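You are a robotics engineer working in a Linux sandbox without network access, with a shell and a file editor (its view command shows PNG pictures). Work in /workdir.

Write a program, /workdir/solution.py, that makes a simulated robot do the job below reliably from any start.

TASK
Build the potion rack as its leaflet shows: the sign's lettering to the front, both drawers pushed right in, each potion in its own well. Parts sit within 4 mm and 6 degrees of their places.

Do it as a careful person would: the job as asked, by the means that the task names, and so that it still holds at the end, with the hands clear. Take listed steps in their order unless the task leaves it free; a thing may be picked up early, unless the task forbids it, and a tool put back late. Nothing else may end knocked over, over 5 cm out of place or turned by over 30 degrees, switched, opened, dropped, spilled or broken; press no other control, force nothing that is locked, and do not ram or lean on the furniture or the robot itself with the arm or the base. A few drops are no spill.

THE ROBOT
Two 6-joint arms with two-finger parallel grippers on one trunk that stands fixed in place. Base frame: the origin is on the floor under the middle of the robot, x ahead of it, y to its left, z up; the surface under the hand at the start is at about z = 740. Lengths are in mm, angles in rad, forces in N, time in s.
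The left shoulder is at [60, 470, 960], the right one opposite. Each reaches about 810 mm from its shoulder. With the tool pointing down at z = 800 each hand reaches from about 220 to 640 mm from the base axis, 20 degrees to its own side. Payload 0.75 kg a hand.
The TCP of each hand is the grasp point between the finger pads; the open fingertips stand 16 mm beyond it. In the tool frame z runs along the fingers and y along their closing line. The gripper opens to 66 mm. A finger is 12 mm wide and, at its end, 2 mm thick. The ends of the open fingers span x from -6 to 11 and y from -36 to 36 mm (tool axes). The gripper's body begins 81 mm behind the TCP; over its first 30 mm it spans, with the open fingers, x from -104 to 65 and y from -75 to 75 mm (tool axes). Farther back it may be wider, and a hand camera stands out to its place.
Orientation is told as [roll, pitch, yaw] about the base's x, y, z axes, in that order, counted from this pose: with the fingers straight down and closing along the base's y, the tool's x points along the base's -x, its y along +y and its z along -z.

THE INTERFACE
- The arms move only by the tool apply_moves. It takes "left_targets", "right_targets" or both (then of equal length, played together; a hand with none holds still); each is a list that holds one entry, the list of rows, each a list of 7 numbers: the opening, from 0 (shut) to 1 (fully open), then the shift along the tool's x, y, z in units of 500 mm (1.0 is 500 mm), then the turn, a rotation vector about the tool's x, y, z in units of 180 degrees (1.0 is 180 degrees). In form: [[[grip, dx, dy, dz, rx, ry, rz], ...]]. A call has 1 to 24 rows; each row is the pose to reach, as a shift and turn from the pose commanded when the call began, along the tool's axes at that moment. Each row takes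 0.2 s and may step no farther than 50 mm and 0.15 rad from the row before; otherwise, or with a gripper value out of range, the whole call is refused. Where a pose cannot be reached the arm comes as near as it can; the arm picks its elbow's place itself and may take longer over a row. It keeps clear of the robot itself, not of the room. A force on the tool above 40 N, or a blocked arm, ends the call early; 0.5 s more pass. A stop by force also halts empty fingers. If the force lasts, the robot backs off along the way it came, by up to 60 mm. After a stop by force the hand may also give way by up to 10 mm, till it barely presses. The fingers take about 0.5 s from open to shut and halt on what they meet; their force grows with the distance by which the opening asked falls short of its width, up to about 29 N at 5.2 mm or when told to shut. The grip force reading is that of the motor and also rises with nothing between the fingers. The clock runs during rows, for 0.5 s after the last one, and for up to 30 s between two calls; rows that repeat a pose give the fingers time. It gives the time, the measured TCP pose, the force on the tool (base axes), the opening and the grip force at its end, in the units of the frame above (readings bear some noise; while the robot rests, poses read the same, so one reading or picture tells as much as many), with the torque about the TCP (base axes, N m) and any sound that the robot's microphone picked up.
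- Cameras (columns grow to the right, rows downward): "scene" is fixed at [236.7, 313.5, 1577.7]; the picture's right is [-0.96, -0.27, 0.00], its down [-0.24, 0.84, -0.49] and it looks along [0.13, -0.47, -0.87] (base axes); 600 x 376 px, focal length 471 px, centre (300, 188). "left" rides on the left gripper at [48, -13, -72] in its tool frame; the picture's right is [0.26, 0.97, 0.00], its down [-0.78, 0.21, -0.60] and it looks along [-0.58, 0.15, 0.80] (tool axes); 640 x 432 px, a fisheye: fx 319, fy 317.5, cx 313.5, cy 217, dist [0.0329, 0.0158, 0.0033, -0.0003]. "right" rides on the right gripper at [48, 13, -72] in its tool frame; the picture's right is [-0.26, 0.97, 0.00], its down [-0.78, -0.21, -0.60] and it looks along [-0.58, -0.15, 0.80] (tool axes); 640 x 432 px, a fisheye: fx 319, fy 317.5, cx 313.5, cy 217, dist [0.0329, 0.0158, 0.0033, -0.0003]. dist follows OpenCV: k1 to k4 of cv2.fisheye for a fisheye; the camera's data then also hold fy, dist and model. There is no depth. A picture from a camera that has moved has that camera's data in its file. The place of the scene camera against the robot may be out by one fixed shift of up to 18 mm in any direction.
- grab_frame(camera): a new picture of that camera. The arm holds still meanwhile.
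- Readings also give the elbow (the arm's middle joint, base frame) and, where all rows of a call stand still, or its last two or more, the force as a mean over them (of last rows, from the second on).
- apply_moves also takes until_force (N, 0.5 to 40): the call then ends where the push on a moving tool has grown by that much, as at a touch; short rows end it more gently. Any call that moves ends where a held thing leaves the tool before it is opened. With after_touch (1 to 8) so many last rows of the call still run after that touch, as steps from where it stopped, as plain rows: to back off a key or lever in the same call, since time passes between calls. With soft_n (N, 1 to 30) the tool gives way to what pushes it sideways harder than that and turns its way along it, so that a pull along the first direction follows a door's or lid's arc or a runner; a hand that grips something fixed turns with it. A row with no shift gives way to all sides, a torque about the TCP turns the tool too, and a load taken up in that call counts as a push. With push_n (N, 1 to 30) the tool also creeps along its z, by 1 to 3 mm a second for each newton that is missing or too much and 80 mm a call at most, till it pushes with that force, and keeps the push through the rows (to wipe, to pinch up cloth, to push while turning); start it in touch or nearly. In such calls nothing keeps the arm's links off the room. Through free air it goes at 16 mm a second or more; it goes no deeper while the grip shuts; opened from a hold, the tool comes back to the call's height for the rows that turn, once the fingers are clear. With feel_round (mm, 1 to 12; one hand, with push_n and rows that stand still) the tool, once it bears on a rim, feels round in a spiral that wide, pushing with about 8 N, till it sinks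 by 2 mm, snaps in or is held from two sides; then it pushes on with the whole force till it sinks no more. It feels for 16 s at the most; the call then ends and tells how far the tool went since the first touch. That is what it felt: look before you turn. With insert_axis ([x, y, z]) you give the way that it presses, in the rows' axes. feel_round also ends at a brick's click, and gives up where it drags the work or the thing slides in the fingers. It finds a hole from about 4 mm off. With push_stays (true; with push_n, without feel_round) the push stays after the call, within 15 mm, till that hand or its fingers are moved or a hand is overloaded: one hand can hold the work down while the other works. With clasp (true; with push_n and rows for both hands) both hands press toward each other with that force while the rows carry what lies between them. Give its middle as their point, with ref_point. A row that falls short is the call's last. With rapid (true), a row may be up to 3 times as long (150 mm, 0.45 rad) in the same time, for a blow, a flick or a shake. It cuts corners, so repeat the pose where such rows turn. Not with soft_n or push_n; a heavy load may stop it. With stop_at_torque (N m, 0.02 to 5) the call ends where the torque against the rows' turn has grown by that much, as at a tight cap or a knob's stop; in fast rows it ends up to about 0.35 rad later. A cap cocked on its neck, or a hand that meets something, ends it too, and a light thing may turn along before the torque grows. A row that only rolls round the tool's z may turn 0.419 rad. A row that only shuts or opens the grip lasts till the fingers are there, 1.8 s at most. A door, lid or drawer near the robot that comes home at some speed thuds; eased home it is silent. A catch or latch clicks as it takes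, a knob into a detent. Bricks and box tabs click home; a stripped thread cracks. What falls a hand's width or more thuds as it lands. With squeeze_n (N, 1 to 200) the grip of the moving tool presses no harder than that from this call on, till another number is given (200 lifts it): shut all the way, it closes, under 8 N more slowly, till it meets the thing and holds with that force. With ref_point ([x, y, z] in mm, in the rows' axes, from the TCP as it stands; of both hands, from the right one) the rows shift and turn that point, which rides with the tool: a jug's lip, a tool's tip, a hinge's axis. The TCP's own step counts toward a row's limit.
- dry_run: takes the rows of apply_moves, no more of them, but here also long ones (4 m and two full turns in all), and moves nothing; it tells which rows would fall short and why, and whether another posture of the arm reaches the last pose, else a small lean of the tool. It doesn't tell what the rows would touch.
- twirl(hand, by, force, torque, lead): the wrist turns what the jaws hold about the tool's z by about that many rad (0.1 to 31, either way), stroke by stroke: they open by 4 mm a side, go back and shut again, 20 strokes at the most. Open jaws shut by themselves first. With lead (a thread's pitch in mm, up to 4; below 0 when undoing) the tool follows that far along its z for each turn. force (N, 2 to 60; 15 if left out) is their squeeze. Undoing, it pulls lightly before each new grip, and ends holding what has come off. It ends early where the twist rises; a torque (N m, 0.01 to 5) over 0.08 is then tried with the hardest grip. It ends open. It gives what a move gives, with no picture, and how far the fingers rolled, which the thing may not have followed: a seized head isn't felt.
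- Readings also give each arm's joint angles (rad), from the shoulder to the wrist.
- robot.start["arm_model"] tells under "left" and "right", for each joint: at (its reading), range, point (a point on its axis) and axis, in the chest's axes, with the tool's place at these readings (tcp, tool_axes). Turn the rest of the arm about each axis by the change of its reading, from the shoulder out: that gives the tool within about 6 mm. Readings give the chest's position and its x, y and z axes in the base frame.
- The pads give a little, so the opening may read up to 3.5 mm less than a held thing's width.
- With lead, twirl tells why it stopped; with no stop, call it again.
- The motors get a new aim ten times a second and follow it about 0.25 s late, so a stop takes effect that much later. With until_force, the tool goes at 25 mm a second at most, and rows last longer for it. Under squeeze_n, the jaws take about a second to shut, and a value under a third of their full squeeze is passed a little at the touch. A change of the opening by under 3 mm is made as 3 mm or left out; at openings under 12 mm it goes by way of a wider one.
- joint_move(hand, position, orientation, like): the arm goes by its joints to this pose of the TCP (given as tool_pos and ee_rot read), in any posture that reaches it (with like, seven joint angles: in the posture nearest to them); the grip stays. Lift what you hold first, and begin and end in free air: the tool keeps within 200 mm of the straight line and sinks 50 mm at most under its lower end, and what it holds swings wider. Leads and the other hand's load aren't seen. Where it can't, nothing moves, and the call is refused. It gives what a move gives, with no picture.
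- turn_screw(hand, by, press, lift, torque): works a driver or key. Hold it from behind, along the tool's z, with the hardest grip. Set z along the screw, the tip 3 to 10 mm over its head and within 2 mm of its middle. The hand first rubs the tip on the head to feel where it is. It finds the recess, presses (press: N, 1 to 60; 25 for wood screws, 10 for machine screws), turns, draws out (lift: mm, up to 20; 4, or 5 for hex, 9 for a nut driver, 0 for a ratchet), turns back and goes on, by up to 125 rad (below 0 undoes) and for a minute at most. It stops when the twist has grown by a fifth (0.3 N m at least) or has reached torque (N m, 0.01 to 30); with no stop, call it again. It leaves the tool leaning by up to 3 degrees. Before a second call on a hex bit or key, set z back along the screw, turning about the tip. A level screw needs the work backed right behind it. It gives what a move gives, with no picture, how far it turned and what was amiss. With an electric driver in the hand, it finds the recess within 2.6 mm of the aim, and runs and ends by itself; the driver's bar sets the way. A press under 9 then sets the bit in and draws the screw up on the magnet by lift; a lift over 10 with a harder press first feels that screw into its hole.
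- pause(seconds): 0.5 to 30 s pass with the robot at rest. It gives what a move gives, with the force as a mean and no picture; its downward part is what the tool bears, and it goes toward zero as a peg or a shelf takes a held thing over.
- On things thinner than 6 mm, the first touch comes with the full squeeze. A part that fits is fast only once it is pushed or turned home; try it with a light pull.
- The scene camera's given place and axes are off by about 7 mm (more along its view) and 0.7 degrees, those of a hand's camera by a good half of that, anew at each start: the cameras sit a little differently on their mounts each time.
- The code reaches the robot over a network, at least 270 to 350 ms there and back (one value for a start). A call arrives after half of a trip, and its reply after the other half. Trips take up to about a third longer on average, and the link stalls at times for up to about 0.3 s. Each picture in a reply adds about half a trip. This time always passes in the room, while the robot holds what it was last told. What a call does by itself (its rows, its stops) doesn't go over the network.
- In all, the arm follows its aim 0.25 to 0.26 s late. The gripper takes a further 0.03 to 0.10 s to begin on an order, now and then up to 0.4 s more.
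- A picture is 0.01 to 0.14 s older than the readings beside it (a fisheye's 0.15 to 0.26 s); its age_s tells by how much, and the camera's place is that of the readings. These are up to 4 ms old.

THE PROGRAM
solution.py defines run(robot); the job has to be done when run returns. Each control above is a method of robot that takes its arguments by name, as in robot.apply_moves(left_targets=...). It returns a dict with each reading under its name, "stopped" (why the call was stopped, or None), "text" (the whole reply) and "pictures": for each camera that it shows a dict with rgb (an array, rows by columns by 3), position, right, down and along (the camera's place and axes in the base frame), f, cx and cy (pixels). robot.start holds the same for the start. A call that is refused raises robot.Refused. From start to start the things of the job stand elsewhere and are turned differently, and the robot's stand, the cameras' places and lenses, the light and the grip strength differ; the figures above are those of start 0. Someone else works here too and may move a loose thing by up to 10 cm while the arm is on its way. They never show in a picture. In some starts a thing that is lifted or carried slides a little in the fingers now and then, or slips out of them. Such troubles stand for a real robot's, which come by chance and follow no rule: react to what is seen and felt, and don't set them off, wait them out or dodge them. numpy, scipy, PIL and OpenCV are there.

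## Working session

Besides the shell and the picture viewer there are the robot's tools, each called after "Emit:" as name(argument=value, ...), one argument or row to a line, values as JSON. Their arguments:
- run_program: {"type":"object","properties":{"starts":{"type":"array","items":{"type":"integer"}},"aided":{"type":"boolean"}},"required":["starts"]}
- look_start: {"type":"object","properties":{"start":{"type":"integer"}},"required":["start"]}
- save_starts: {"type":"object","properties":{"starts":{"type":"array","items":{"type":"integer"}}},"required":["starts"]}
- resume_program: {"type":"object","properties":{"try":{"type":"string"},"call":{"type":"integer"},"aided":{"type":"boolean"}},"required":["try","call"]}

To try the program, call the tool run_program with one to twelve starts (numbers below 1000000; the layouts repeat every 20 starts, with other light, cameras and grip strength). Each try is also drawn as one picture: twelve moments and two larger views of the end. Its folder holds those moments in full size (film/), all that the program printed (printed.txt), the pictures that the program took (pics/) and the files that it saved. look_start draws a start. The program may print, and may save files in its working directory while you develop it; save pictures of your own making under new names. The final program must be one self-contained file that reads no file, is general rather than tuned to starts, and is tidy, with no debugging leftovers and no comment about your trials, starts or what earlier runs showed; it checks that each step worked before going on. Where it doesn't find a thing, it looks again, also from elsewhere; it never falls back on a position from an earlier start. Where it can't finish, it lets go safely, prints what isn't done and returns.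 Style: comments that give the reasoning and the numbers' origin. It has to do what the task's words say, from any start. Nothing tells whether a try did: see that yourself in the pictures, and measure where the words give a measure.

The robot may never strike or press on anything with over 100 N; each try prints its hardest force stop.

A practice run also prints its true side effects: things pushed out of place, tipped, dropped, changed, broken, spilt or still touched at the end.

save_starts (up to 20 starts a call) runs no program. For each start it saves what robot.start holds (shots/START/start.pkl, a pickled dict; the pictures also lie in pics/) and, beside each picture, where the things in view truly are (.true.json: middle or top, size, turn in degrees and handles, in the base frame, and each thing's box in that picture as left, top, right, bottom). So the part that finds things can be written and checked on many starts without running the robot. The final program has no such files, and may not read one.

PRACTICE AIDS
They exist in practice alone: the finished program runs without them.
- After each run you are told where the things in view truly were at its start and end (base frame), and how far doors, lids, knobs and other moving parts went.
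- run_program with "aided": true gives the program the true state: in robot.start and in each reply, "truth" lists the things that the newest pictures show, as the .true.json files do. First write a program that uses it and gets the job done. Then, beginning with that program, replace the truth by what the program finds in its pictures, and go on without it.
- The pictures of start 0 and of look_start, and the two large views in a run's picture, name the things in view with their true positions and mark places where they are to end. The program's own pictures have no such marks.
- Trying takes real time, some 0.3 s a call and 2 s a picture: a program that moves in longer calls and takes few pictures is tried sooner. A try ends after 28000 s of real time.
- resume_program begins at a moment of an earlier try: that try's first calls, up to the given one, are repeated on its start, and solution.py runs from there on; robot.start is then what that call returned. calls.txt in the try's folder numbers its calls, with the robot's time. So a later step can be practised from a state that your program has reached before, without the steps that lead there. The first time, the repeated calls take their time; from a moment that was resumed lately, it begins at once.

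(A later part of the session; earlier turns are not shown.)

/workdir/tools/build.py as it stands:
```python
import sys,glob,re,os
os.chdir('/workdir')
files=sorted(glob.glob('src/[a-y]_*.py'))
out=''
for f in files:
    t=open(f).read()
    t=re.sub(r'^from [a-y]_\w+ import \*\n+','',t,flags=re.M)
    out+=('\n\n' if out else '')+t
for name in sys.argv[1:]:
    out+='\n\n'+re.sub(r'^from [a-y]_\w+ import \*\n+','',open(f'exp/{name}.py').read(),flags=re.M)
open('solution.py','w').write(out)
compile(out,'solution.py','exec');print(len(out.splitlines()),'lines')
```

```bash
cd /workdir && sed -n 14,62p runs/047_start511/log.txt | cut -c1-185; echo; grep -n "pick_up sign" -A22 runs/049_start524/log.txt | cut -c1-185
```

```text
   seek divider (False, 170) True [  59.7  147.7   -0.1   -0.5   -1.1 -179.6] err[-0.2  0.   0.4] 1s
   seek sign (False, 170) True [  92.6 -222.6    0.6   -0.1    0.9   -0.1] err[-0.1 -0.5  0.6] 2s
   seek tread (False, 170) True [-52.6 237.3  -0.    0.1  -0.2 171. ] err[-0.6  0.3 -0. ] 12s
   seek tread (False, 170) False  9s
   look10 r marks=297,0.97 hand[-1.2 -0.5  0.9 -0.   0.   0.1]
   seek tread (False, 170) True [-128.6  225.2   -0.1    0.1    0.1    0.1] err[-0.5  0.2 -0.1] 10s
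== checkpoint 10
[10] pick_up side L 0.9 p[-22  0 38] z[ 0 -9 -5] cam[-0 5 -9] str415
   look13 l marks=92,0.98 hand[-1.1  0.8 -0.9 -0.2 -0.4  0.1] side=86,0.96 at[ 30.2 244.7  -0.1   0.1   0.1 -90. ] err[ 0.2  0.5 -0.1]
   look17 l marks=80,0.97 hand[-0.1 -0.1 -0.2  0.   0.  -0. ] side=78,0.99 at[ 30.  244.7  -0.2   0.1   0.2 -90. ] err[ 0.1  0.4 -0.2]
   look22 l marks=82,1.00 hand[ 0.2 -0.1 -0.3  0.1  0.   0. ] side=23,0.69 w=7.0 slid[1.3 1.1] at[ 29.3 246.3  31.    0.5   1.5 -89.5] err[ 0.1  9.5 10.9]
[22] seat left side L 1.0 p[-22  0 38] z[ 9 0 -5] cam[-5 -0 -9] str507 pivot[-36.   0.   0.] entry[ 4.   1.8 14.   3.  -7.8  0. ]
   look26 l marks=125,0.78 hand[-0.5 -1.2  1.9 -0.2 -0.2  0.6] side=46,0.69 w=7.0 slid[1.5 1.4] at[10.2 66.8 41.4  3.1 -7.9 -0. ] err[-11.1  -0.7   9.5]
   look28 l marks=166,0.97 hand[-0.2  0.2  0.2 -0.   0.1  0. ] side=44,0.69 w=7.0 slid[1.5 1.5] at[10.2 67.  32.   2.9 -8.2 -0.1] err[-10.5  -0.1  10. ]
      lean33 cmd[ 4.   1.8 14.   3.  -7.8  0. ] now[ 2.9 -0.5 10.8  2.7 -7.6 -0.4] F[ 0.3 -0.2  2.9] depth 3.2
    sweep (array([-0., -1., -0.]), 3, np.float64(5.212722835322827)) [ 2.9 -0.5 10.8  2.7 -7.6 -0.4]
      lean34 cmd[ 4.  -0.2 10.8  3.  -7.8  0. ] now[ 3.  -0.3  6.   2.8 -7.4 -0.3] F[-1.5  2.6  3.5] depth 8.0
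      lean35 cmd[ 4.  -0.2  6.   3.  -7.8  0. ] now[ 3.1 -0.3  4.2  2.9 -7.5 -0.2] F[-2.6  4.4  7.5] depth 9.8
   look36 l marks=158,0.99 hand[-0.2 -0.7 -0.1 -0.   0.1 -0.1] side=26,0.73 w=7.0 slid[1.8 2.2] at[ 9.7 65.1 15.7  3.1 -9.  -0.1] err[-9.1  0.6  8.6]
      lean37 cmd[ 2.7 -0.7  7.9  3.1 -9.  -0.1] now[ 2.7  0.5  4.9  2.8 -8.7  0.2] F[ 7.1 -8.6 -5.3] depth 9.1
      lean38 cmd[ 1.2 -0.7  7.9  3.1 -9.  -0.1] now[ 2.   0.6  5.4  2.7 -8.7  0.3] F[ 6.5 -8.4 -5.4] depth 8.6
      lean39 cmd[-0.3 -0.7  7.9  3.1 -9.  -0.1] now[ 1.4  0.5  6.   2.7 -8.9  0.2] F[ 6.3 -7.6 -5.2] depth 8.0
      lean40 cmd[-1.8 -0.7  7.9  3.1 -9.  -0.1] now[ 0.3  0.4  6.9  2.6 -8.8  0.4] F[ 6.1 -6.7 -5.3] depth 7.1
      lean41 cmd[-3.3 -0.7  7.9  3.1 -9.  -0.1] now[-0.4  0.3  7.4  2.7 -9.   0.4] F[ 8.4 -8.4 -3.7] depth 6.6
      lean42 cmd[-3.3 -0.7  7.9  0.   0.   0. ] now[-3.1 -0.   7.8 -0.5  0.1  0.6] F[ 4.9 -6.9 -3.3] depth 6.2
      lean43 cmd[-3.3 -0.7  7.9  0.   0.   0. ] now[-3.5 -0.5  5.4 -0.2  0.2 -0. ] F[-2.7  4.4  6.1] depth 8.6
      lean44 cmd[0.  0.  1.4 0.  0.  0. ] now[-1.8 -2.   5.5 -0.1 -0.2 -0.2] F[-7.4  6.5 13.3] depth 8.5
   look45 l marks=185,0.98 hand[ 0.   0.3 -0.2 -0.1 -0.2 -0. ] side=23,0.87 w=7.0 slid[1.9 2.2] at[ 4.2 64.8 11.7  0.4 -0.3  0.2] err[-2.3  0.2  5.7]
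      lean46 cmd[2.  0.  1.5 1.5 0.  0. ] now[-1.1 -2.1  5.3  1.4 -0.2 -0.2] F[-12.9  12.   17.4] depth 8.7
      lean47 cmd[-2.   0.   1.3 -1.5  0.   0. ] now[-0.7 -2.7  5.  -1.1 -1.  -0.1] F[-8.1  4.5 18. ] depth 9.0
      lean48 cmd[0. 0. 1. 0. 0. 0.] now[-1.1 -2.1  5.1 -0.2 -0.4 -0.3] F[-7.5  9.  14.3] depth 8.9
      lean49 cmd[0.  2.  1.1 0.  1.5 0. ] now[-1.6 -2.   5.   0.1  0.6 -0.4] F[-9.3  6.1 17. ] depth 9.0
      lean50 cmd[ 0.  -2.   1.   0.  -1.5  0. ] now[-0.1 -2.2  4.5 -0.2 -1.5  0. ] F[-7.7  8.6 15.5] depth 9.5
      lean51 cmd[0.  0.  0.5 0.  0.  0. ] now[-0.1 -2.4  4.5  0.1 -1.1 -0.1] F[-8.2  6.6 17.8] depth 9.5
   look52 l marks=162,0.93 hand[ 0.3  1.  -0.2  0.2 -0.   0.1] side=26,0.85 w=7.0 slid[2.1 2.9] at[ 6.1 65.  11.2  0.5 -1.8 -0. ] err[-2.5  0.2  5.2]
      lean53 cmd[2.  0.  0.1 1.5 0.  0. ] now[-0.8 -0.8  4.1  1.8 -0.2 -0.2] F[-11.5  11.8  19.7] depth 9.9
      lean54 cmd[-2.   0.   0.1 -1.5  0.   0. ] now[-0.4 -1.7  3.5 -0.8 -0.6 -0. ] F[-8.4  5.4 19.2] depth 10.5
      lean55 cmd[0. 0. 0. 0. 0. 0.] now[-0.5 -1.   3.6 -0.  -0.4 -0.4] F[-6.8  8.3 16.4] depth 10.4
      lean56 cmd[0.  2.  0.  0.  1.5 0. ] now[-1.2 -1.   3.5  0.3  0.8 -0.5] F[-8.6  5.5 19.6] depth 10.5
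      lean57 cmd[ 0.  -2.   0.   0.  -1.5  0. ] now[ 0.7 -1.3  2.5  0.1 -1.6  0.1] F[-7.5 10.1 17.4] depth 11.5
      lean58 cmd[0. 0. 0. 0. 0. 0.] now[ 0.4 -1.1  2.5  0.3 -1.1 -0.2] F[-7.9  7.8 20.4] depth 11.5
   look59 l marks=163,0.91 hand[-0.   0.3 -0.3 -0.   0.  -0. ] side=24,0.88 w=7.0 slid[2.1 2.9] at[ 6.  65.3  9.2  0.6 -0.9 -0.1] err[-1.2  0.4  3.2]
      lean60 cmd[ 0.  -0.6  2.6  0.6 -0.9 -0.1] now[-0.1 -0.5  2.8  0.7 -0.8 -0.1] F[-7.3  7.5  9.8] depth 11.2
    seating left side -> True [-0.1 -0.5  2.8  0.7 -0.8 -0.1]
   look63 l marks=221,0.99 hand[ 0.5 -0.1 -0.  -0.   0.   0. ] side=75,0.90 at[ 6.1 65.9  5.7  0.2  0.2 -0. ] err[ 0.5 -0.3 -0.3]
== checkpoint 63
   look65 l marks=271,0.99 hand[ 1.3 -0.8 -0.3 -0.  -0.   0.1]
   refit side 2 views 233,0.93 moved[ 0.9  0.  -0.1 -0.1 -0.4  0. ] err[ 1.1 -0.2 -0.5] 1s
   sits left side True [ 1.3 -0.1 -0.5  0.  -0.1 -0.1]

172:[208] pick_up sign R 1.4 p[ 0 -48 25] z[ -1  3 -10] cam[ 0 10 3] str566
173-   look212 r marks=40,0.97 hand[-6.2  4.7  0.3  0.4  1.   0.2] sign=36,0.90 at[  92.4 -224.     0.1    0.2    2.5    0.8] err[-0.7 -2.1  0. ]
174-   look216 r marks=18,1.00 hand[-0.  -0.4  0.5  0.1  0.   0.1] sign=34,0.71 at[  92.4 -223.9    0.1    0.2    2.5    0.8] err[-0.7 -2.   0. ]
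175-   look222 r marks=16,1.00 hand[ 0.1  0.2 -0.1 -0.   0.   0.1] sign=40,0.77 w=4.8 slid[1.3 2. ] at[  93.8 -224.6   31.4   -1.7    3.5    0.5] err[ 2.  -1.   6.3]
176-[222] hand_over sign [420.  -35.7 872.3] L 0.0 p[ 0 24 26] z[ 0 -6 -8] cam[ 0 8 -6] str528
177-   look224 r marks=188,0.97 hand[-2.3 -0.3 -2.  -0.  -0.1  0.4] sign=38,0.92 w=4.8 slid[1.4 3.3] at[-68.2 -96.2 120.6  20.6   0.    0.6] err[ 0.8 -2.3  7.3]
178-   look226 l marks=190,0.90 hand[-0.1  0.7 -1.4  0.   0.  -0.2] sign=94,0.93 at[-70.  -97.7 114.1  17.7   0.    0.4] err[ 0.  -2.8  0.1]
179-   look230 l marks=172,0.90 hand[ 0.1 -0.2 -0.3 -0.1 -0.  -0. ] sign=123,0.89 at[-70.  -94.7 115.2  18.6  -0.5   0.7] err[-0.2 -0.1  0.2]
180-   look238 l marks=123,0.88 hand[-0.6  0.2  0.3 -0.1  0.  -0.1] sign=78,0.95 w=4.8 slid[1.  0.8] at[-68.9 -96.3 116.4  17.8  -1.3   0.4] err[-0.3 -1.5  0.4]
181-== checkpoint 239
182-   look241 l marks=123,0.89 hand[ 0.  -0.3  0.1  0.1  0.   0.1] sign=74,0.94 w=4.8 slid[1.  0.7] at[-68.8 -96.5 117.   17.9  -1.2   0.5] err[-0.2 -1.7 -0. ]
183-[241] seat sign L 2.1 p[ 0 24 26] z[-0 -9 -5] cam[ 0 5 -9] str531 pivot[-3.  0.  0.] entry[  3.5   2.5  19.5   0.  -10.    0. ]
184-   look244 l marks=110,0.96 hand[ 1.3  0.9 -1.5 -0.2 -0.  -0.2] sign=80,0.91 w=4.8 slid[1.  0.8] at[ 55.1   5.4 189.4  -0.1 -10.1   0.1] err[0.6 0.5 1.1]
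185-   look246 l marks=133,0.87 hand[ 0.3 -0.  -0.1  0.   0.1  0. ] sign=77,0.88 w=4.8 slid[1.1 0.6] at[ 55.9   4.6 172.3   0.5 -10.    0.1] err[0.4 0.5 1. ]
186-      lean251 cmd[  3.5   2.5  19.5   0.  -10.    0. ] now[ 1.9  3.4  7.8  0.6 -9.2 -0.2] F[-1.   0.1  0.6] depth 11.7
187-    sweep (array([-0., -1., -0.]), 12.147058823529411, np.float64(7.0)) [ 1.9  3.4  7.8  0.6 -9.2 -0.2]
188-    sweep (array([-1., -0., -0.]), 2.5, np.float64(14.0)) [ 1.9  3.4  7.8  0.6 -9.2 -0.2]
189-      lean252 cmd[  1.5   2.5   7.8   0.  -10.    0. ] now[ 2.7  2.4  4.3 -0.4 -9.5  0.7] F[ 3.  -1.2  8.6] depth 15.2
190-      lean253 cmd[  1.5   2.5   4.3   0.  -10.    0. ] now[ 2.6  2.5  3.7 -0.5 -9.5  0.8] F[ 4.9 -1.   8.2] depth 15.8
191-   look254 l marks=115,0.82 hand[-0.4 -0.3  0.1  0.  -0.   0. ] sign=44,0.87 w=4.8 slid[1.1 1. ] at[ 52.4   3.2 154.1  -0.3  -9.3   0.2] err[0.2 0.3 0.9]
192-      lean255 cmd[1.5 2.5 4.3 0.  0.  0. ] now[-0.3  4.7  0.7 -0.   0.5  0.5] F[-3.3  0.9  5.1] depth 18.8
193-      lean256 cmd[0. 0. 0. 0. 0. 0.] now[-0.4  2.8  0.9 -0.4  0.4  0.5] F[-1.2  1.5  8.1] depth 18.6
194-   look257 l marks=94,0.77 hand[ 0.2 -0.2 -0.1 -0.1 -0.1  0. ] sign=39,0.82 w=4.8 slid[4.9 2.2] at[ 49.3   7.7 153.    1.5   1.3   0.5] err[-0.2  2.2  3. ]
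```

```bash
cd /workdir && ./py tools/build.py dev && rm -rf tmp/src_ctx14b && cp -r src tmp/src_ctx14b
```

```text
3039 lines
```

Emit:
run_program(
  starts=[533,534,535,536,537,538,539,540,541,542],
  aided=true,
)

```text
start 533: the program ran to its end; ended at 1014 s after 525 calls; force stops 0; side effects: none; picture: runs/051_start533/film.png
truly, at the start (base frame, mm): stepped side middle [518.0, 326.0, 831.0], turned 0.0 degrees; bottle tread middle [378.0, 295.0, 756.0], turned -90.0 degrees; herb drawer middle [422.0, -101.0, 766.0], turned -80.0 degrees; stepped side middle [458.0, 314.0, 831.0], turned -180.0 degrees; bottle tread middle [311.0, 315.0, 756.0], turned -93.0 degrees; herb drawer middle [422.0, -198.0, 766.0], turned -105.0 degrees; drawer divider middle [488.0, 218.0, 773.0], turned -90.0 degrees; potions sign middle [521.0, -152.0, 769.0], turned -90.0 degrees; red potion middle [328.0, -177.0, 774.0], turned -90.0 degrees; yellow potion middle [328.0, -65.0, 774.0], turned -90.0 degrees; blue potion middle [285.0, -247.0, 774.0], turned -62.0 degrees; green potion middle [303.0, -121.0, 774.0], turned -90.0 degrees; potion rack plinth middle [428.0, 70.0, 764.0], turned -90.0 degrees; potion rack board middle [403.0, 70.0, 750.0], turned -90.0 degrees; potion rack leaflet middle [727.0, 52.0, 873.0], turned -81.0 degrees
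truly, at the end (base frame, mm): stepped side middle [433.0, 4.0, 837.0], turned -90.0 degrees; bottle tread middle [398.0, 70.0, 812.0], turned 90.0 degrees; herb drawer middle [408.0, 103.0, 786.0], turned -90.0 degrees; stepped side middle [434.0, 136.0, 837.0], turned -90.0 degrees; bottle tread middle [442.0, 70.0, 854.0], turned 90.0 degrees; herb drawer middle [407.0, 38.0, 786.0], turned -90.0 degrees; drawer divider middle [415.0, 70.0, 780.0], turned -90.0 degrees; potions sign middle [477.0, 70.0, 919.0], turned -90.0 degrees; red potion middle [398.0, 98.0, 835.0], turned 158.0 degrees; yellow potion middle [398.0, 42.0, 835.0], turned -73.0 degrees; blue potion middle [442.0, 98.0, 877.0], turned 164.0 degrees; green potion middle [442.0, 42.0, 877.0], turned 16.0 degrees; tea towel middle [548.0, -403.0, 760.0], its own corners [[541.0, -536.0, 741.0], [607.0, -421.0, 742.0], [491.0, -298.0, 741.0], [520.0, -488.0, 759.0]], 23% lying open
[523] the rack is built
[525] real 961 s

start 534: the program ran to its end; ended at 1050 s after 558 calls; force stops 0; side effects: none; picture: runs/051_start534/film.png
truly, at the start (base frame, mm): stepped side middle [568.0, 176.0, 831.0], turned 0.0 degrees; bottle tread middle [428.0, 145.0, 756.0], turned -90.0 degrees; herb drawer middle [472.0, -251.0, 766.0], turned -80.0 degrees; stepped side middle [508.0, 164.0, 831.0], turned -180.0 degrees; bottle tread middle [315.0, 65.0, 756.0], turned -104.0 degrees; herb drawer middle [472.0, -348.0, 766.0], turned -105.0 degrees; drawer divider middle [538.0, 68.0, 773.0], turned -90.0 degrees; potions sign middle [571.0, -302.0, 769.0], turned -90.0 degrees; red potion middle [396.0, -316.0, 774.0], turned 97.0 degrees; yellow potion middle [395.0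, -209.0, 774.0], turned -94.0 degrees; blue potion middle [372.0, -403.0, 774.0], turned -118.0 degrees; green potion middle [355.0, -260.0, 774.0], turned 77.0 degrees; potion rack plinth middle [478.0, -80.0, 764.0], turned -90.0 degrees; potion rack board middle [453.0, -80.0, 750.0], turned -90.0 degrees
truly, at the end (base frame, mm): stepped side middle [484.0, -146.0, 837.0], turned -90.0 degrees; bottle tread middle [492.0, -80.0, 854.0], turned -90.0 degrees; herb drawer middle [458.0, -113.0, 786.0], turned -90.0 degrees; stepped side middle [483.0, -14.0, 837.0], turned -90.0 degrees; bottle tread middle [448.0, -81.0, 812.0], turned -90.0 degrees; herb drawer middle [457.0, -48.0, 786.0], turned -90.0 degrees; drawer divider middle [465.0, -80.0, 780.0], turned 90.0 degrees; potions sign middle [527.0, -80.0, 919.0], turned -90.0 degrees; red potion middle [448.0, -53.0, 835.0], turned -112.0 degrees; yellow potion middle [449.0, -109.0, 835.0], turned 145.0 degrees; blue potion middle [492.0, -53.0, 877.0], turned -4.0 degrees; green potion middle [493.0, -108.0, 877.0], turned -79.0 degrees; tea towel middle [598.0, -553.0, 760.0], its own corners [[591.0, -686.0, 741.0], [657.0, -571.0, 742.0], [541.0, -448.0, 741.0], [570.0, -638.0, 759.0]], 23% lying open
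[556] the rack is built
[558] real 1007 s

start 535: the program ran to its end; ended at 1300 s after 616 calls; force stops 0; side effects: none; picture: runs/051_start535/film.png
truly, at the start (base frame, mm): stepped side middle [518.0, 176.0, 831.0], turned 0.0 degrees; bottle tread middle [378.0, 145.0, 756.0], turned -90.0 degrees; herb drawer middle [422.0, -251.0, 766.0], turned -80.0 degrees; stepped side middle [458.0, 164.0, 831.0], turned -180.0 degrees; bottle tread middle [300.0, 145.0, 756.0], turned -90.0 degrees; herb drawer middle [422.0, -348.0, 766.0], turned -105.0 degrees; drawer divider middle [488.0, 68.0, 773.0], turned -90.0 degrees; potions sign middle [521.0, -302.0, 769.0], turned -90.0 degrees; red potion middle [328.0, -327.0, 774.0], turned -90.0 degrees; yellow potion middle [328.0, -215.0, 774.0], turned -90.0 degrees; blue potion middle [303.0, -383.0, 774.0], turned -90.0 degrees; green potion middle [283.0, -268.0, 774.0], turned -62.0 degrees; potion rack plinth middle [428.0, -80.0, 764.0], turned -90.0 degrees; potion rack board middle [403.0, -80.0, 750.0], turned -90.0 degrees
truly, at the end (base frame, mm): stepped side middle [435.0, -147.0, 837.0], turned -90.0 degrees; bottle tread middle [444.0, -81.0, 854.0], turned 90.0 degrees; herb drawer middle [409.0, -48.0, 786.0], turned -90.0 degrees; stepped side middle [435.0, -15.0, 837.0], turned -90.0 degrees; bottle tread middle [399.0, -81.0, 812.0], turned 90.0 degrees; herb drawer middle [409.0, -113.0, 786.0], turned -90.0 degrees; drawer divider middle [416.0, -81.0, 780.0], turned 90.0 degrees; potions sign middle [478.0, -80.0, 919.0], turned -90.0 degrees; red potion middle [399.0, -53.0, 835.0], turned 60.0 degrees; yellow potion middle [400.0, -109.0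, 835.0], turned -25.0 degrees; blue potion middle [444.0, -52.0, 877.0], turned 131.0 degrees; green potion middle [444.0, -109.0, 877.0], turned 72.0 degrees; tea towel middle [548.0, -553.0, 760.0], its own corners [[542.0, -685.0, 741.0], [608.0, -571.0, 742.0], [491.0, -448.0, 741.0], [521.0, -637.0, 759.0]], 23% lying open
[236] the tread isn't where it was
[560] the right arm has stopped in row 9 (right hand): the held thing left the tool; the commanded pose is now the measured one
[561] the yellow potion has slipped out
[614] the rack is built
[616] real 1242 s

start 536: the program ran to its end; ended at 954 s after 487 calls; force stops 0; side effects: none; picture: runs/051_start536/film.png
truly, at the start (base frame, mm): stepped side middle [518.0, 226.0, 831.0], turned 0.0 degrees; bottle tread middle [387.0, 238.0, 756.0], turned 71.0 degrees; herb drawer middle [422.0, -201.0, 766.0], turned -80.0 degrees; stepped side middle [458.0, 214.0, 831.0], turned -180.0 degrees; bottle tread middle [300.0, 195.0, 756.0], turned -90.0 degrees; herb drawer middle [414.0, -299.0, 766.0], turned -160.0 degrees; drawer divider middle [488.0, 118.0, 773.0], turned -90.0 degrees; potions sign middle [521.0, -252.0, 769.0], turned -90.0 degrees; red potion middle [326.0, -295.0, 774.0], turned -94.0 degrees; yellow potion middle [332.0, -152.0, 774.0], turned 13.0 degrees; blue potion middle [303.0, -333.0, 774.0], turned -90.0 degrees; green potion middle [292.0, -218.0, 774.0], turned 24.0 degrees; potion rack plinth middle [428.0, -30.0, 764.0], turned -90.0 degrees; potion rack board middle [403.0, -30.0, 750.0], turned -90.0 degrees; potion rack leaflet middle [704.0, -138.0, 873.0], turned -92.0 degrees
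truly, at the end (base frame, mm): stepped side middle [434.0, -96.0, 837.0], turned -90.0 degrees; bottle tread middle [443.0, -30.0, 854.0], turned -90.0 degrees; herb drawer middle [409.0, -63.0, 786.0], turned -90.0 degrees; stepped side middle [434.0, 36.0, 837.0], turned -90.0 degrees; bottle tread middle [399.0, -30.0, 812.0], turned 90.0 degrees; herb drawer middle [408.0, 2.0, 786.0], turned -90.0 degrees; drawer divider middle [415.0, -30.0, 780.0], turned -90.0 degrees; potions sign middle [478.0, -30.0, 919.0], turned -90.0 degrees; red potion middle [399.0, -2.0, 835.0], turned 61.0 degrees; yellow potion middle [399.0, -58.0, 835.0], turned 84.0 degrees; blue potion middle [443.0, -2.0, 877.0], turned 152.0 degrees; green potion middle [443.0, -58.0, 877.0], turned -111.0 degrees; tea towel middle [548.0, -503.0, 760.0], its own corners [[542.0, -635.0, 741.0], [608.0, -521.0, 742.0], [491.0, -398.0, 741.0], [521.0, -587.0, 759.0]], 23% lying open
[485] the rack is built
[487] real 932 s

start 537: the program ran to its end; ended at 985 s after 492 calls; force stops 0; side effects: none; picture: runs/051_start537/film.png
truly, at the start (base frame, mm): stepped side middle [518.0, 226.0, 831.0], turned 0.0 degrees; bottle tread middle [378.0, 195.0, 756.0], turned -90.0 degrees; herb drawer middle [422.0, -201.0, 766.0], turned -80.0 degrees; stepped side middle [458.0, 214.0, 831.0], turned -180.0 degrees; bottle tread middle [300.0, 195.0, 756.0], turned -90.0 degrees; herb drawer middle [410.0, -319.0, 766.0], turned 37.0 degrees; drawer divider middle [488.0, 118.0, 773.0], turned -90.0 degrees; potions sign middle [521.0, -252.0, 769.0], turned -90.0 degrees; red potion middle [328.0, -277.0, 774.0], turned -90.0 degrees; yellow potion middle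 [328.0, -165.0, 774.0], turned -90.0 degrees; blue potion middle [307.0, -348.0, 774.0], turned 12.0 degrees; green potion middle [303.0, -221.0, 774.0], turned -90.0 degrees; potion rack plinth middle [428.0, -30.0, 764.0], turned -90.0 degrees; potion rack board middle [403.0, -30.0, 750.0], turned -90.0 degrees; potion rack leaflet middle [723.0, 13.0, 873.0], turned -84.0 degrees
truly, at the end (base frame, mm): stepped side middle [435.0, -96.0, 837.0], turned -90.0 degrees; bottle tread middle [444.0, -30.0, 854.0], turned 90.0 degrees; herb drawer middle [409.0, -63.0, 786.0], turned -90.0 degrees; stepped side middle [435.0, 36.0, 837.0], turned -90.0 degrees; bottle tread middle [400.0, -30.0, 812.0], turned 90.0 degrees; herb drawer middle [408.0, 2.0, 786.0], turned -90.0 degrees; drawer divider middle [416.0, -30.0, 780.0], turned -90.0 degrees; potions sign middle [479.0, -30.0, 919.0], turned -90.0 degrees; red potion middle [400.0, -3.0, 835.0], turned 55.0 degrees; yellow potion middle [400.0, -59.0, 835.0], turned -2.0 degrees; blue potion middle [444.0, -2.0, 877.0], turned -106.0 degrees; green potion middle [443.0, -59.0, 877.0], turned 23.0 degrees; tea towel middle [548.0, -503.0, 760.0], its own corners [[542.0, -635.0, 741.0], [608.0, -521.0, 742.0], [491.0, -398.0, 741.0], [521.0, -587.0, 759.0]], 23% lying open
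[490] the rack is built
[492] real 965 s

start 538: the program ran to its end; ended at 1318 s after 667 calls; force stops 0; side effects: none; picture: runs/051_start538/film.png
truly, at the start (base frame, mm): stepped side middle [568.0, 126.0, 831.0], turned 0.0 degrees; bottle tread middle [428.0, 95.0, 756.0], turned -90.0 degrees; herb drawer middle [472.0, -301.0, 766.0], turned -80.0 degrees; stepped side middle [508.0, 114.0, 831.0], turned -180.0 degrees; bottle tread middle [343.0, -93.0, 756.0], turned 88.0 degrees; herb drawer middle [472.0, -398.0, 766.0], turned -105.0 degrees; drawer divider middle [538.0, 18.0, 773.0], turned -90.0 degrees; potions sign middle [571.0, -352.0, 769.0], turned -90.0 degrees; red potion middle [378.0, -377.0, 774.0], turned -90.0 degrees; yellow potion middle [378.0, -265.0, 774.0], turned -90.0 degrees; blue potion middle [377.0, -440.0, 774.0], turned 86.0 degrees; green potion middle [363.0, -317.0, 774.0], turned -157.0 degrees; potion rack plinth middle [478.0, -130.0, 764.0], turned -90.0 degrees; potion rack board middle [453.0, -130.0, 750.0], turned -90.0 degrees
truly, at the end (base frame, mm): stepped side middle [485.0, -64.0, 837.0], turned -90.0 degrees; bottle tread middle [494.0, -130.0, 854.0], turned -90.0 degrees; herb drawer middle [459.0, -163.0, 786.0], turned -90.0 degrees; stepped side middle [485.0, -196.0, 837.0], turned -90.0 degrees; bottle tread middle [451.0, -130.0, 812.0], turned 90.0 degrees; herb drawer middle [459.0, -98.0, 786.0], turned -90.0 degrees; drawer divider middle [466.0, -130.0, 780.0], turned 90.0 degrees; potions sign middle [529.0, -130.0, 919.0], turned -90.0 degrees; red potion middle [451.0, -102.0, 835.0], turned 78.0 degrees; yellow potion middle [451.0, -158.0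, 835.0], turned 112.0 degrees; blue potion middle [494.0, -102.0, 877.0], turned -43.0 degrees; green potion middle [494.0, -158.0, 877.0], turned -54.0 degrees; tea towel middle [598.0, -603.0, 760.0], its own corners [[591.0, -736.0, 741.0], [657.0, -621.0, 742.0], [541.0, -498.0, 741.0], [570.0, -688.0, 759.0]], 23% lying open
[573]     seating yellow potion -> False [ 1.2 -3.2 20.9 -5.8  2.5 -0.9]
[608]     seating yellow potion -> False [ 1.8 -3.9 22.  -0.8 -1.8 -0.6]
[610] the yellow potion has slid in the fingers
[666] the rack is built
[667] real 1245 s

start 539: the program ran to its end; ended at 2066 s after 475 calls; force stops 0; side effects: none; picture: runs/051_start539/film.png
truly, at the start (base frame, mm): stepped side middle [568.0, 176.0, 831.0], turned 0.0 degrees; bottle tread middle [405.0, 188.0, 756.0], turned -44.0 degrees; herb drawer middle [472.0, -251.0, 766.0], turned -80.0 degrees; stepped side middle [508.0, 164.0, 831.0], turned -180.0 degrees; bottle tread middle [321.0, -152.0, 756.0], turned 79.0 degrees; herb drawer middle [472.0, -348.0, 766.0], turned -105.0 degrees; drawer divider middle [538.0, 68.0, 773.0], turned -90.0 degrees; potions sign middle [571.0, -302.0, 769.0], turned -90.0 degrees; red potion middle [378.0, -327.0, 774.0], turned -90.0 degrees; yellow potion middle [397.0, -236.0, 774.0], turned 5.0 degrees; blue potion middle [368.0, -380.0, 774.0], turned 83.0 degrees; green potion middle [353.0, -271.0, 774.0], turned -90.0 degrees; potion rack plinth middle [478.0, -80.0, 764.0], turned -90.0 degrees; potion rack board middle [453.0, -80.0, 750.0], turned -90.0 degrees; potion rack leaflet middle [741.0, -169.0, 873.0], turned -96.0 degrees
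truly, at the end (base frame, mm): stepped side middle [448.0, -134.0, 837.0], turned -95.0 degrees; bottle tread middle [463.0, -69.0, 854.0], turned -95.0 degrees; herb drawer middle [427.0, -238.0, 766.0], turned -85.0 degrees; stepped side middle [459.0, -2.0, 837.0], turned -95.0 degrees; bottle tread middle [419.0, -65.0, 812.0], turned 85.0 degrees; herb drawer middle [419.0, -335.0, 766.0], turned -110.0 degrees; drawer divider middle [435.0, -67.0, 780.0], turned 85.0 degrees; potions sign middle [551.0, -292.0, 752.0], turned -95.0 degrees; red potion middle [327.0, -306.0, 774.0], turned -95.0 degrees; yellow potion middle [354.0, -217.0, 774.0], turned 0.0 degrees; blue potion middle [313.0, -358.0, 774.0], turned 78.0 degrees; green potion middle [307.0, -248.0, 774.0], turned -95.0 degrees; potion rack plinth middle [447.0, -68.0, 764.0], turned -95.0 degrees; potion rack board middle [422.0, -66.0, 750.0], turned -95.0 degrees; tea towel middle [598.0, -553.0, 760.0], its own corners [[592.0, -685.0, 741.0], [658.0, -571.0, 742.0], [541.0, -448.0, 741.0], [571.0, -637.0, 759.0]], 23% lying open; potion rack leaflet middle [741.0, -169.0, 873.0], turned -96.0 degrees
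[138] the divider has slid in the fingers
[270] the sign isn't where it was
[280] the right arm has stopped in row 7 (right hand): the held thing left the tool; the commanded pose is now the measured one
[281] the sign has slipped out
[350] the tread isn't where it was
[439] can't find the drawer
[475] CAP
[475] real 2417 s

start 540: the program ran to its end; ended at 1000 s after 511 calls; force stops 0; side effects: none; picture: runs/051_start540/film.png
truly, at the start (base frame, mm): stepped side middle [518.0, 126.0, 831.0], turned 0.0 degrees; bottle tread middle [378.0, 95.0, 756.0], turned -90.0 degrees; herb drawer middle [422.0, -301.0, 766.0], turned -80.0 degrees; stepped side middle [458.0, 114.0, 831.0], turned -180.0 degrees; bottle tread middle [277.0, 18.0, 756.0], turned -89.0 degrees; herb drawer middle [422.0, -398.0, 766.0], turned -105.0 degrees; drawer divider middle [488.0, 18.0, 773.0], turned -90.0 degrees; potions sign middle [521.0, -352.0, 769.0], turned -90.0 degrees; red potion middle [328.0, -377.0, 774.0], turned -90.0 degrees; yellow potion middle [320.0, -258.0, 774.0], turned 61.0 degrees; blue potion middle [299.0, -449.0, 774.0], turned -69.0 degrees; green potion middle [289.0, -310.0, 774.0], turned -13.0 degrees; potion rack plinth middle [428.0, -130.0, 764.0], turned -90.0 degrees; potion rack board middle [403.0, -130.0, 750.0], turned -90.0 degrees
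truly, at the end (base frame, mm): stepped side middle [434.0, -196.0, 837.0], turned -90.0 degrees; bottle tread middle [442.0, -131.0, 854.0], turned -90.0 degrees; herb drawer middle [408.0, -98.0, 786.0], turned -90.0 degrees; stepped side middle [434.0, -64.0, 837.0], turned -90.0 degrees; bottle tread middle [399.0, -131.0, 812.0], turned -90.0 degrees; herb drawer middle [408.0, -163.0, 786.0], turned -90.0 degrees; drawer divider middle [415.0, -130.0, 780.0], turned -90.0 degrees; potions sign middle [477.0, -130.0, 919.0], turned -90.0 degrees; red potion middle [399.0, -103.0, 835.0], turned 70.0 degrees; yellow potion middle [399.0, -158.0, 835.0], turned 129.0 degrees; blue potion middle [442.0, -103.0, 877.0], turned 121.0 degrees; green potion middle [443.0, -159.0, 877.0], turned 102.0 degrees; tea towel middle [548.0, -603.0, 760.0], its own corners [[541.0, -736.0, 741.0], [607.0, -621.0, 742.0], [491.0, -498.0, 741.0], [520.0, -688.0, 759.0]], 23% lying open
[509] the rack is built
[511] real 983 s

start 541: the program ran to its end; ended at 1062 s after 541 calls; force stops 0; side effects: none; picture: runs/051_start541/film.png
truly, at the start (base frame, mm): stepped side middle [568.0, 176.0, 831.0], turned 0.0 degrees; bottle tread middle [428.0, 145.0, 756.0], turned -90.0 degrees; herb drawer middle [472.0, -251.0, 766.0], turned -80.0 degrees; stepped side middle [508.0, 164.0, 831.0], turned -180.0 degrees; bottle tread middle [342.0, 14.0, 756.0], turned 81.0 degrees; herb drawer middle [461.0, -357.0, 766.0], turned -30.0 degrees; drawer divider middle [538.0, 68.0, 773.0], turned -90.0 degrees; potions sign middle [571.0, -302.0, 769.0], turned -90.0 degrees; red potion middle [378.0, -327.0, 774.0], turned -90.0 degrees; yellow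 potion middle [378.0, -215.0, 774.0], turned -90.0 degrees; blue potion middle [340.0, -399.0, 774.0], turned -157.0 degrees; green potion middle [356.0, -261.0, 774.0], turned 135.0 degrees; potion rack plinth middle [478.0, -80.0, 764.0], turned -90.0 degrees; potion rack board middle [453.0, -80.0, 750.0], turned -90.0 degrees
truly, at the end (base frame, mm): stepped side middle [485.0, -146.0, 837.0], turned -90.0 degrees; bottle tread middle [494.0, -79.0, 854.0], turned -90.0 degrees; herb drawer middle [458.0, -47.0, 786.0], turned -90.0 degrees; stepped side middle [485.0, -14.0, 837.0], turned -90.0 degrees; bottle tread middle [450.0, -79.0, 812.0], turned 90.0 degrees; herb drawer middle [459.0, -112.0, 786.0], turned -90.0 degrees; drawer divider middle [466.0, -79.0, 780.0], turned 90.0 degrees; potions sign middle [529.0, -80.0, 919.0], turned -90.0 degrees; red potion middle [450.0, -52.0, 835.0], turned 67.0 degrees; yellow potion middle [450.0, -107.0, 835.0], turned 131.0 degrees; blue potion middle [494.0, -51.0, 877.0], turned 31.0 degrees; green potion middle [494.0, -108.0, 877.0], turned 4.0 degrees; tea towel middle [598.0, -553.0, 760.0], its own corners [[592.0, -685.0, 741.0], [658.0, -571.0, 742.0], [541.0, -448.0, 741.0], [571.0, -637.0, 759.0]], 23% lying open
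[539] the rack is built
[541] real 1029 s

start 542: the program ran to its end; ended at 1100 s after 559 calls; force stops 0; side effects: none; picture: runs/051_start542/film.png
truly, at the start (base frame, mm): stepped side middle [568.0, 126.0, 831.0], turned 0.0 degrees; bottle tread middle [428.0, 95.0, 756.0], turned -90.0 degrees; herb drawer middle [472.0, -301.0, 766.0], turned -80.0 degrees; stepped side middle [508.0, 114.0, 831.0], turned -180.0 degrees; bottle tread middle [351.0, 36.0, 756.0], turned 93.0 degrees; herb drawer middle [472.0, -398.0, 766.0], turned -105.0 degrees; drawer divider middle [538.0, 18.0, 773.0], turned -90.0 degrees; potions sign middle [571.0, -352.0, 769.0], turned -90.0 degrees; red potion middle [378.0, -377.0, 774.0], turned -90.0 degrees; yellow potion middle [378.0, -265.0, 774.0], turned -90.0 degrees; blue potion middle [340.0, -444.0, 774.0], turned -166.0 degrees; green potion middle [353.0, -321.0, 774.0], turned -90.0 degrees; potion rack plinth middle [478.0, -130.0, 764.0], turned -90.0 degrees; potion rack board middle [453.0, -130.0, 750.0], turned -90.0 degrees
truly, at the end (base frame, mm): stepped side middle [482.0, -65.0, 837.0], turned -90.0 degrees; bottle tread middle [492.0, -131.0, 854.0], turned -90.0 degrees; herb drawer middle [456.0, -99.0, 786.0], turned -90.0 degrees; stepped side middle [483.0, -197.0, 837.0], turned -90.0 degrees; bottle tread middle [448.0, -131.0, 812.0], turned 90.0 degrees; herb drawer middle [457.0, -164.0, 786.0], turned -90.0 degrees; drawer divider middle [464.0, -131.0, 780.0], turned -90.0 degrees; potions sign middle [527.0, -131.0, 919.0], turned -90.0 degrees; red potion middle [448.0, -103.0, 835.0], turned 77.0 degrees; yellow potion middle [448.0,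 -159.0, 835.0], turned 21.0 degrees; blue potion middle [492.0, -103.0, 877.0], turned 38.0 degrees; green potion middle [492.0, -159.0, 877.0], turned 50.0 degrees; tea towel middle [598.0, -603.0, 760.0], its own corners [[591.0, -736.0, 741.0], [657.0, -621.0, 742.0], [541.0, -498.0, 741.0], [570.0, -688.0, 759.0]], 23% lying open
[213] the left arm has stopped in row 8 (left hand): the held thing left the tool; the commanded pose is now the measured one
[214] the tread has slipped out
[557] the rack is built
[559] real 1058 s
```

```bash
cd /workdir; awk '/pick_up sign/{f=1} f' runs/051_start539/log.txt | grep -v "lean" | cut -c1-200 | head -75
```

```text
[257] pick_up sign R 0.3 p[ 0 0 27] z[-0 5 -9] cam[-0 -9 -5] str523
   look259 r marks=76,0.97 hand[ 3.7 -0.9 -0.7 -0.6 -0.1 -0. ] sign=19,0.68 at[  93.1 -223.2    0.    -0.2    1.4   -0.4] err[ 0.6 -0.1  0. ]
   look262 r marks=59,0.97 hand[-0.5  0.4  0.6 -0.1 -0.  -0. ] sign=112,0.74 at[  93.6 -223.2    0.    -0.2    1.    -0. ] err[ 0.9 -0.1 -0. ]
   look270 r marks=15,1.00 hand[-0.2 -0.2  0.1  0.2  0.2 -0. ] sign=42,0.60 w=5.1 slid[1.3 1.1] at[  92.6 -223.9   30.8   -0.2    2.     0.2] err[ 0.2  0.2 -0.2] DOUBT:sign
[270] !! the sign isn't where it was
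== checkpoint 270
   look272 r marks=17,0.94 hand[ 0.2  0.2  0.1 -0.   0.  -0. ] sign=41,0.63 w=5.1 slid[1.6 1.6] at[  93.1 -224.    32.3   -0.1    2.4    0.4] err[ 0.9  0.1 -0.7]
[272] find_in_hand sign
   look274 r marks=151,0.95 hand[ 0.5 -1.2 -1.4 -0.1 -0.2  0.1]
   look277 l marks=306,0.94 hand[ 2.5 -1.2 -0.9  0.2  0.   0.2]
   refit sign 2 views 227,0.95 moved[-1.3 -2.4 -0.9  0.5  2.3 -0.3] err[-0.3 -1.5 -3.2] 6s
[279] seat sign R 1.4 p[ 0 0 27] z[ 0 5 -9] cam[-0 -9 -5] str577 pivot[-3.  0.  0.] entry[  3.5  -2.5  19.5   0.  -10.    0. ]
   STOPPED 280 stopped in row 7 (right hand): the held thing left the tool; the commanded pose is now the measured one
   SOUND 280 heard: thud
[280] !! the right arm has stopped in row 7 (right hand): the held thing left the tool; the commanded pose is now the measured one
== checkpoint 280
[281] !! the sign has slipped out
[281] find_missing ['sign']
   look284 r marks=342,0.82 hand[-1.1 -0.2 -0.3  0.3  0.   0. ]
   look286 r marks=430,0.88 hand[ 0.8  0.1 -0.4 -0.1  0.1  0. ]
   seek sign (True, 170) True [ 113.6 -126.4   10.1   -4.2  107.2    3.8] err[ 0.6 -0.7  3.2] 10s
   look288 r marks=182,0.84 hand[-0.  -0.7  1.3 -0.3  0.  -0. ]
   seek sign (True, 35) True [ 114.4 -126.2    7.7   -3.8  108.2    5.1] err[ 1.3 -0.3  0.5] 21s
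   look291 l marks=185,0.90 hand[-0.  -1.  -0.8  0.   0.2 -0.1]
   look294 r marks=238,0.95 hand[-1.3 -0.6 -0.3  0.1  0.1  0. ]
[294] awkward_pickup sign
[294] drag_clear sign
[294] awkward_pickup sign
[294] awkward_pickup sign
[294] awkward_pickup sign
[294] awkward_pickup sign
[294] awkward_pickup sign
[294] awkward_pickup sign
[294] awkward_pickup sign
[294] awkward_pickup sign
[294] awkward_pickup sign
[294] awkward_pickup sign
   look297 r marks=17,0.83 hand[-0.1  0.1 -0.2 -0.2 -0.3 -0.3] sign=175,0.99 at[ 115.  -125.5    7.4   -3.9  108.2    5. ] err[1.9 0.4 0.2]
== checkpoint 305
   look309 l marks=632,0.90 hand[ 0.8 -0.4  0.7 -0.3 -0.3  0.1] DOUBT:sign
[309] find_missing ['sign']
   look313 r marks=85,0.78 hand[-1.1 -1.   0.1  0.   0.2  0. ]
   look315 r marks=427,0.92 hand[ 0.8 -0.1 -0.1  0.1  0.2  0.1]
   seek sign (True, 170) True [ 109.9 -216.2   11.7   -2.2  113.5    3. ] err[ 0.2 -1.1  1.8] 10s
   look317 r marks=178,0.87 hand[ 0.1 -0.5  0.4 -0.2  0.1 -0.1]
   seek sign (True, 35) True [ 110.1 -216.2   11.1   -2.2  113.8    3. ] err[ 0.4 -1.1  1. ] 30s
   look320 l marks=186,0.92 hand[-0.6 -0.6 -0.6  0.1  0.1 -0.1]
   look323 r marks=236,0.94 hand[-1.1  0.   0.   0.1 -0.   0.1]
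[323] awkward_pickup sign
[323] drag_clear sign
   look325 r marks=12,0.92 hand[-0.3  0.4 -0.3  0.   0.  -0.1] sign=165,0.95 at[ 110.7 -215.2   10.1   -2.1  113.8    3. ] err[ 1.  -0.1  0. ]
== checkpoint 330
   look334 l marks=600,0.85 hand[-14.9 -29.4  15.8  -0.9  -2.1  -4.4] sign:90,0.41 DOUBT:sign
[334] find_missing ['sign']
   look338 r marks=264,0.20 hand[ 0.4 -2.4  6.8  0.4  1.6 -1.9] drawer:101,0.08 drawer:125,0.07 tread:26,0.00 tread:113,0.12 DOUBT:drawer DOUBT:drawer DOUBT:tread
   look340 r marks=325,0.30 hand[ 7.7 -3.   0.9 -0.4  0.5 -1.8] yellow potion:21,0.29 drawer:136,0.05 drawer:119,0.09 side:21,0.33 tread:96,0.15 DOUBT:drawer DOUBT:drawer DOUBT:tread
   seek sign (True, 170) True [  47.4 -216.4    1.8    2.5   90.6   -2.3] err[-55.9   1.5  -1.4] 16s
   look342 r marks=122,0.20 hand[ 0.6 -2.8  1.2  1.1 -0.7 -0.1] yellow potion:74,0.27 drawer:113,0.06 drawer:77,0.07 DOUBT:yellow potion DOUBT:drawer DOUBT:drawer DOUBT:tread
   seek sign (True, 35) True [  47.6 -215.9    1.8    2.4   90.3   -2.7] err[-55.6   1.9  -1.3] 24s
   look345 l marks=160,0.94 hand[-0.7 -0.7 -0.8  0.1  0.  -0. ] DOUBT:yellow potion DOUBT:drawer DOUBT:drawer DOUBT:tread
   look348 r marks=266,0.09 hand[ 3.1 -4.4 -2.6 -0.4  1.  -0.9] drawer:54,0.19 drawer:136,0.10 side:58,0.07 side:57,0.04 tread:37,0.03 DOUBT:yellow potion DOUBT:drawer DOUBT:drawer DOUBT:tread
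[348] awkward_pickup sign
[348] drag_clear sign
[348] awkward_pickup sign
   look350 r marks=25,0.20 hand[-2.7 -4.5 -0.7  0.5 -0.4 -1.4] sign=129,0.94 at[  49.  -215.1    2.     2.4   90.9   -3.5] err[-54.2   2.4  -1.3] red potion:20,0.10 yellow potion:30,0.03 green potion:
[350] !! the tread isn't where it was
== checkpoint 350
[350] find_missing ['yellow potion', 'drawer', 'drawer', 'tread']
   look353 r marks=551,0.64 hand[-17.2 -29.   -3.9   1.8  -0.2  -2. ] red potion:45,0.02 green potion:57,0.09 blue potion:68,0.10 divider:40,0.31 sign:97,0.00 DOUBT:red potion DOUBT:green potion DOUBT
   look355 r marks=598,0.59 hand[ -5.2 -26.1  -4.6   1.7  -0.7  -1.7] red potion:56,0.02 green potion:60,0.00 blue potion:47,0.02 side:100,0.47 divider:38,0.20 sign:128,0.01 DOUBT:red potion DOUBT:gre
   seek yellow potion (True, 170) True [ -89.8 -152.4   -0.5   -2.1   -0.   159.4] err[-10.4   5.1  -0.5] 8s
   look357 r marks=512,0.69 hand[ -6.2 -20.7  -2.2   0.2  -0.2  -1.4] red potion:74,0.00 green potion:69,0.01 sign:109,0.08 DOUBT:red potion DOUBT:green potion DOUBT:blue potion DOUBT:sign
   look361 l marks=72,0.86 hand[ 0.8 -1.5  3.1  0.1  0.7 -0.6] sign:138,0.03 DOUBT:red potion DOUBT:green potion DOUBT:blue potion DOUBT:sign
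   seek yellow potion (True, 35) True [ -89.9 -152.2   -0.1   -2.1   -0.4  149.8] err[-10.5   5.3  -0.1] 18s
   seek drawer (True, 170) True [ -21.4 -270.6    4.6   -0.4   -1.8  -18.3] err[-17.4  -0.5   4.6] 10s
```

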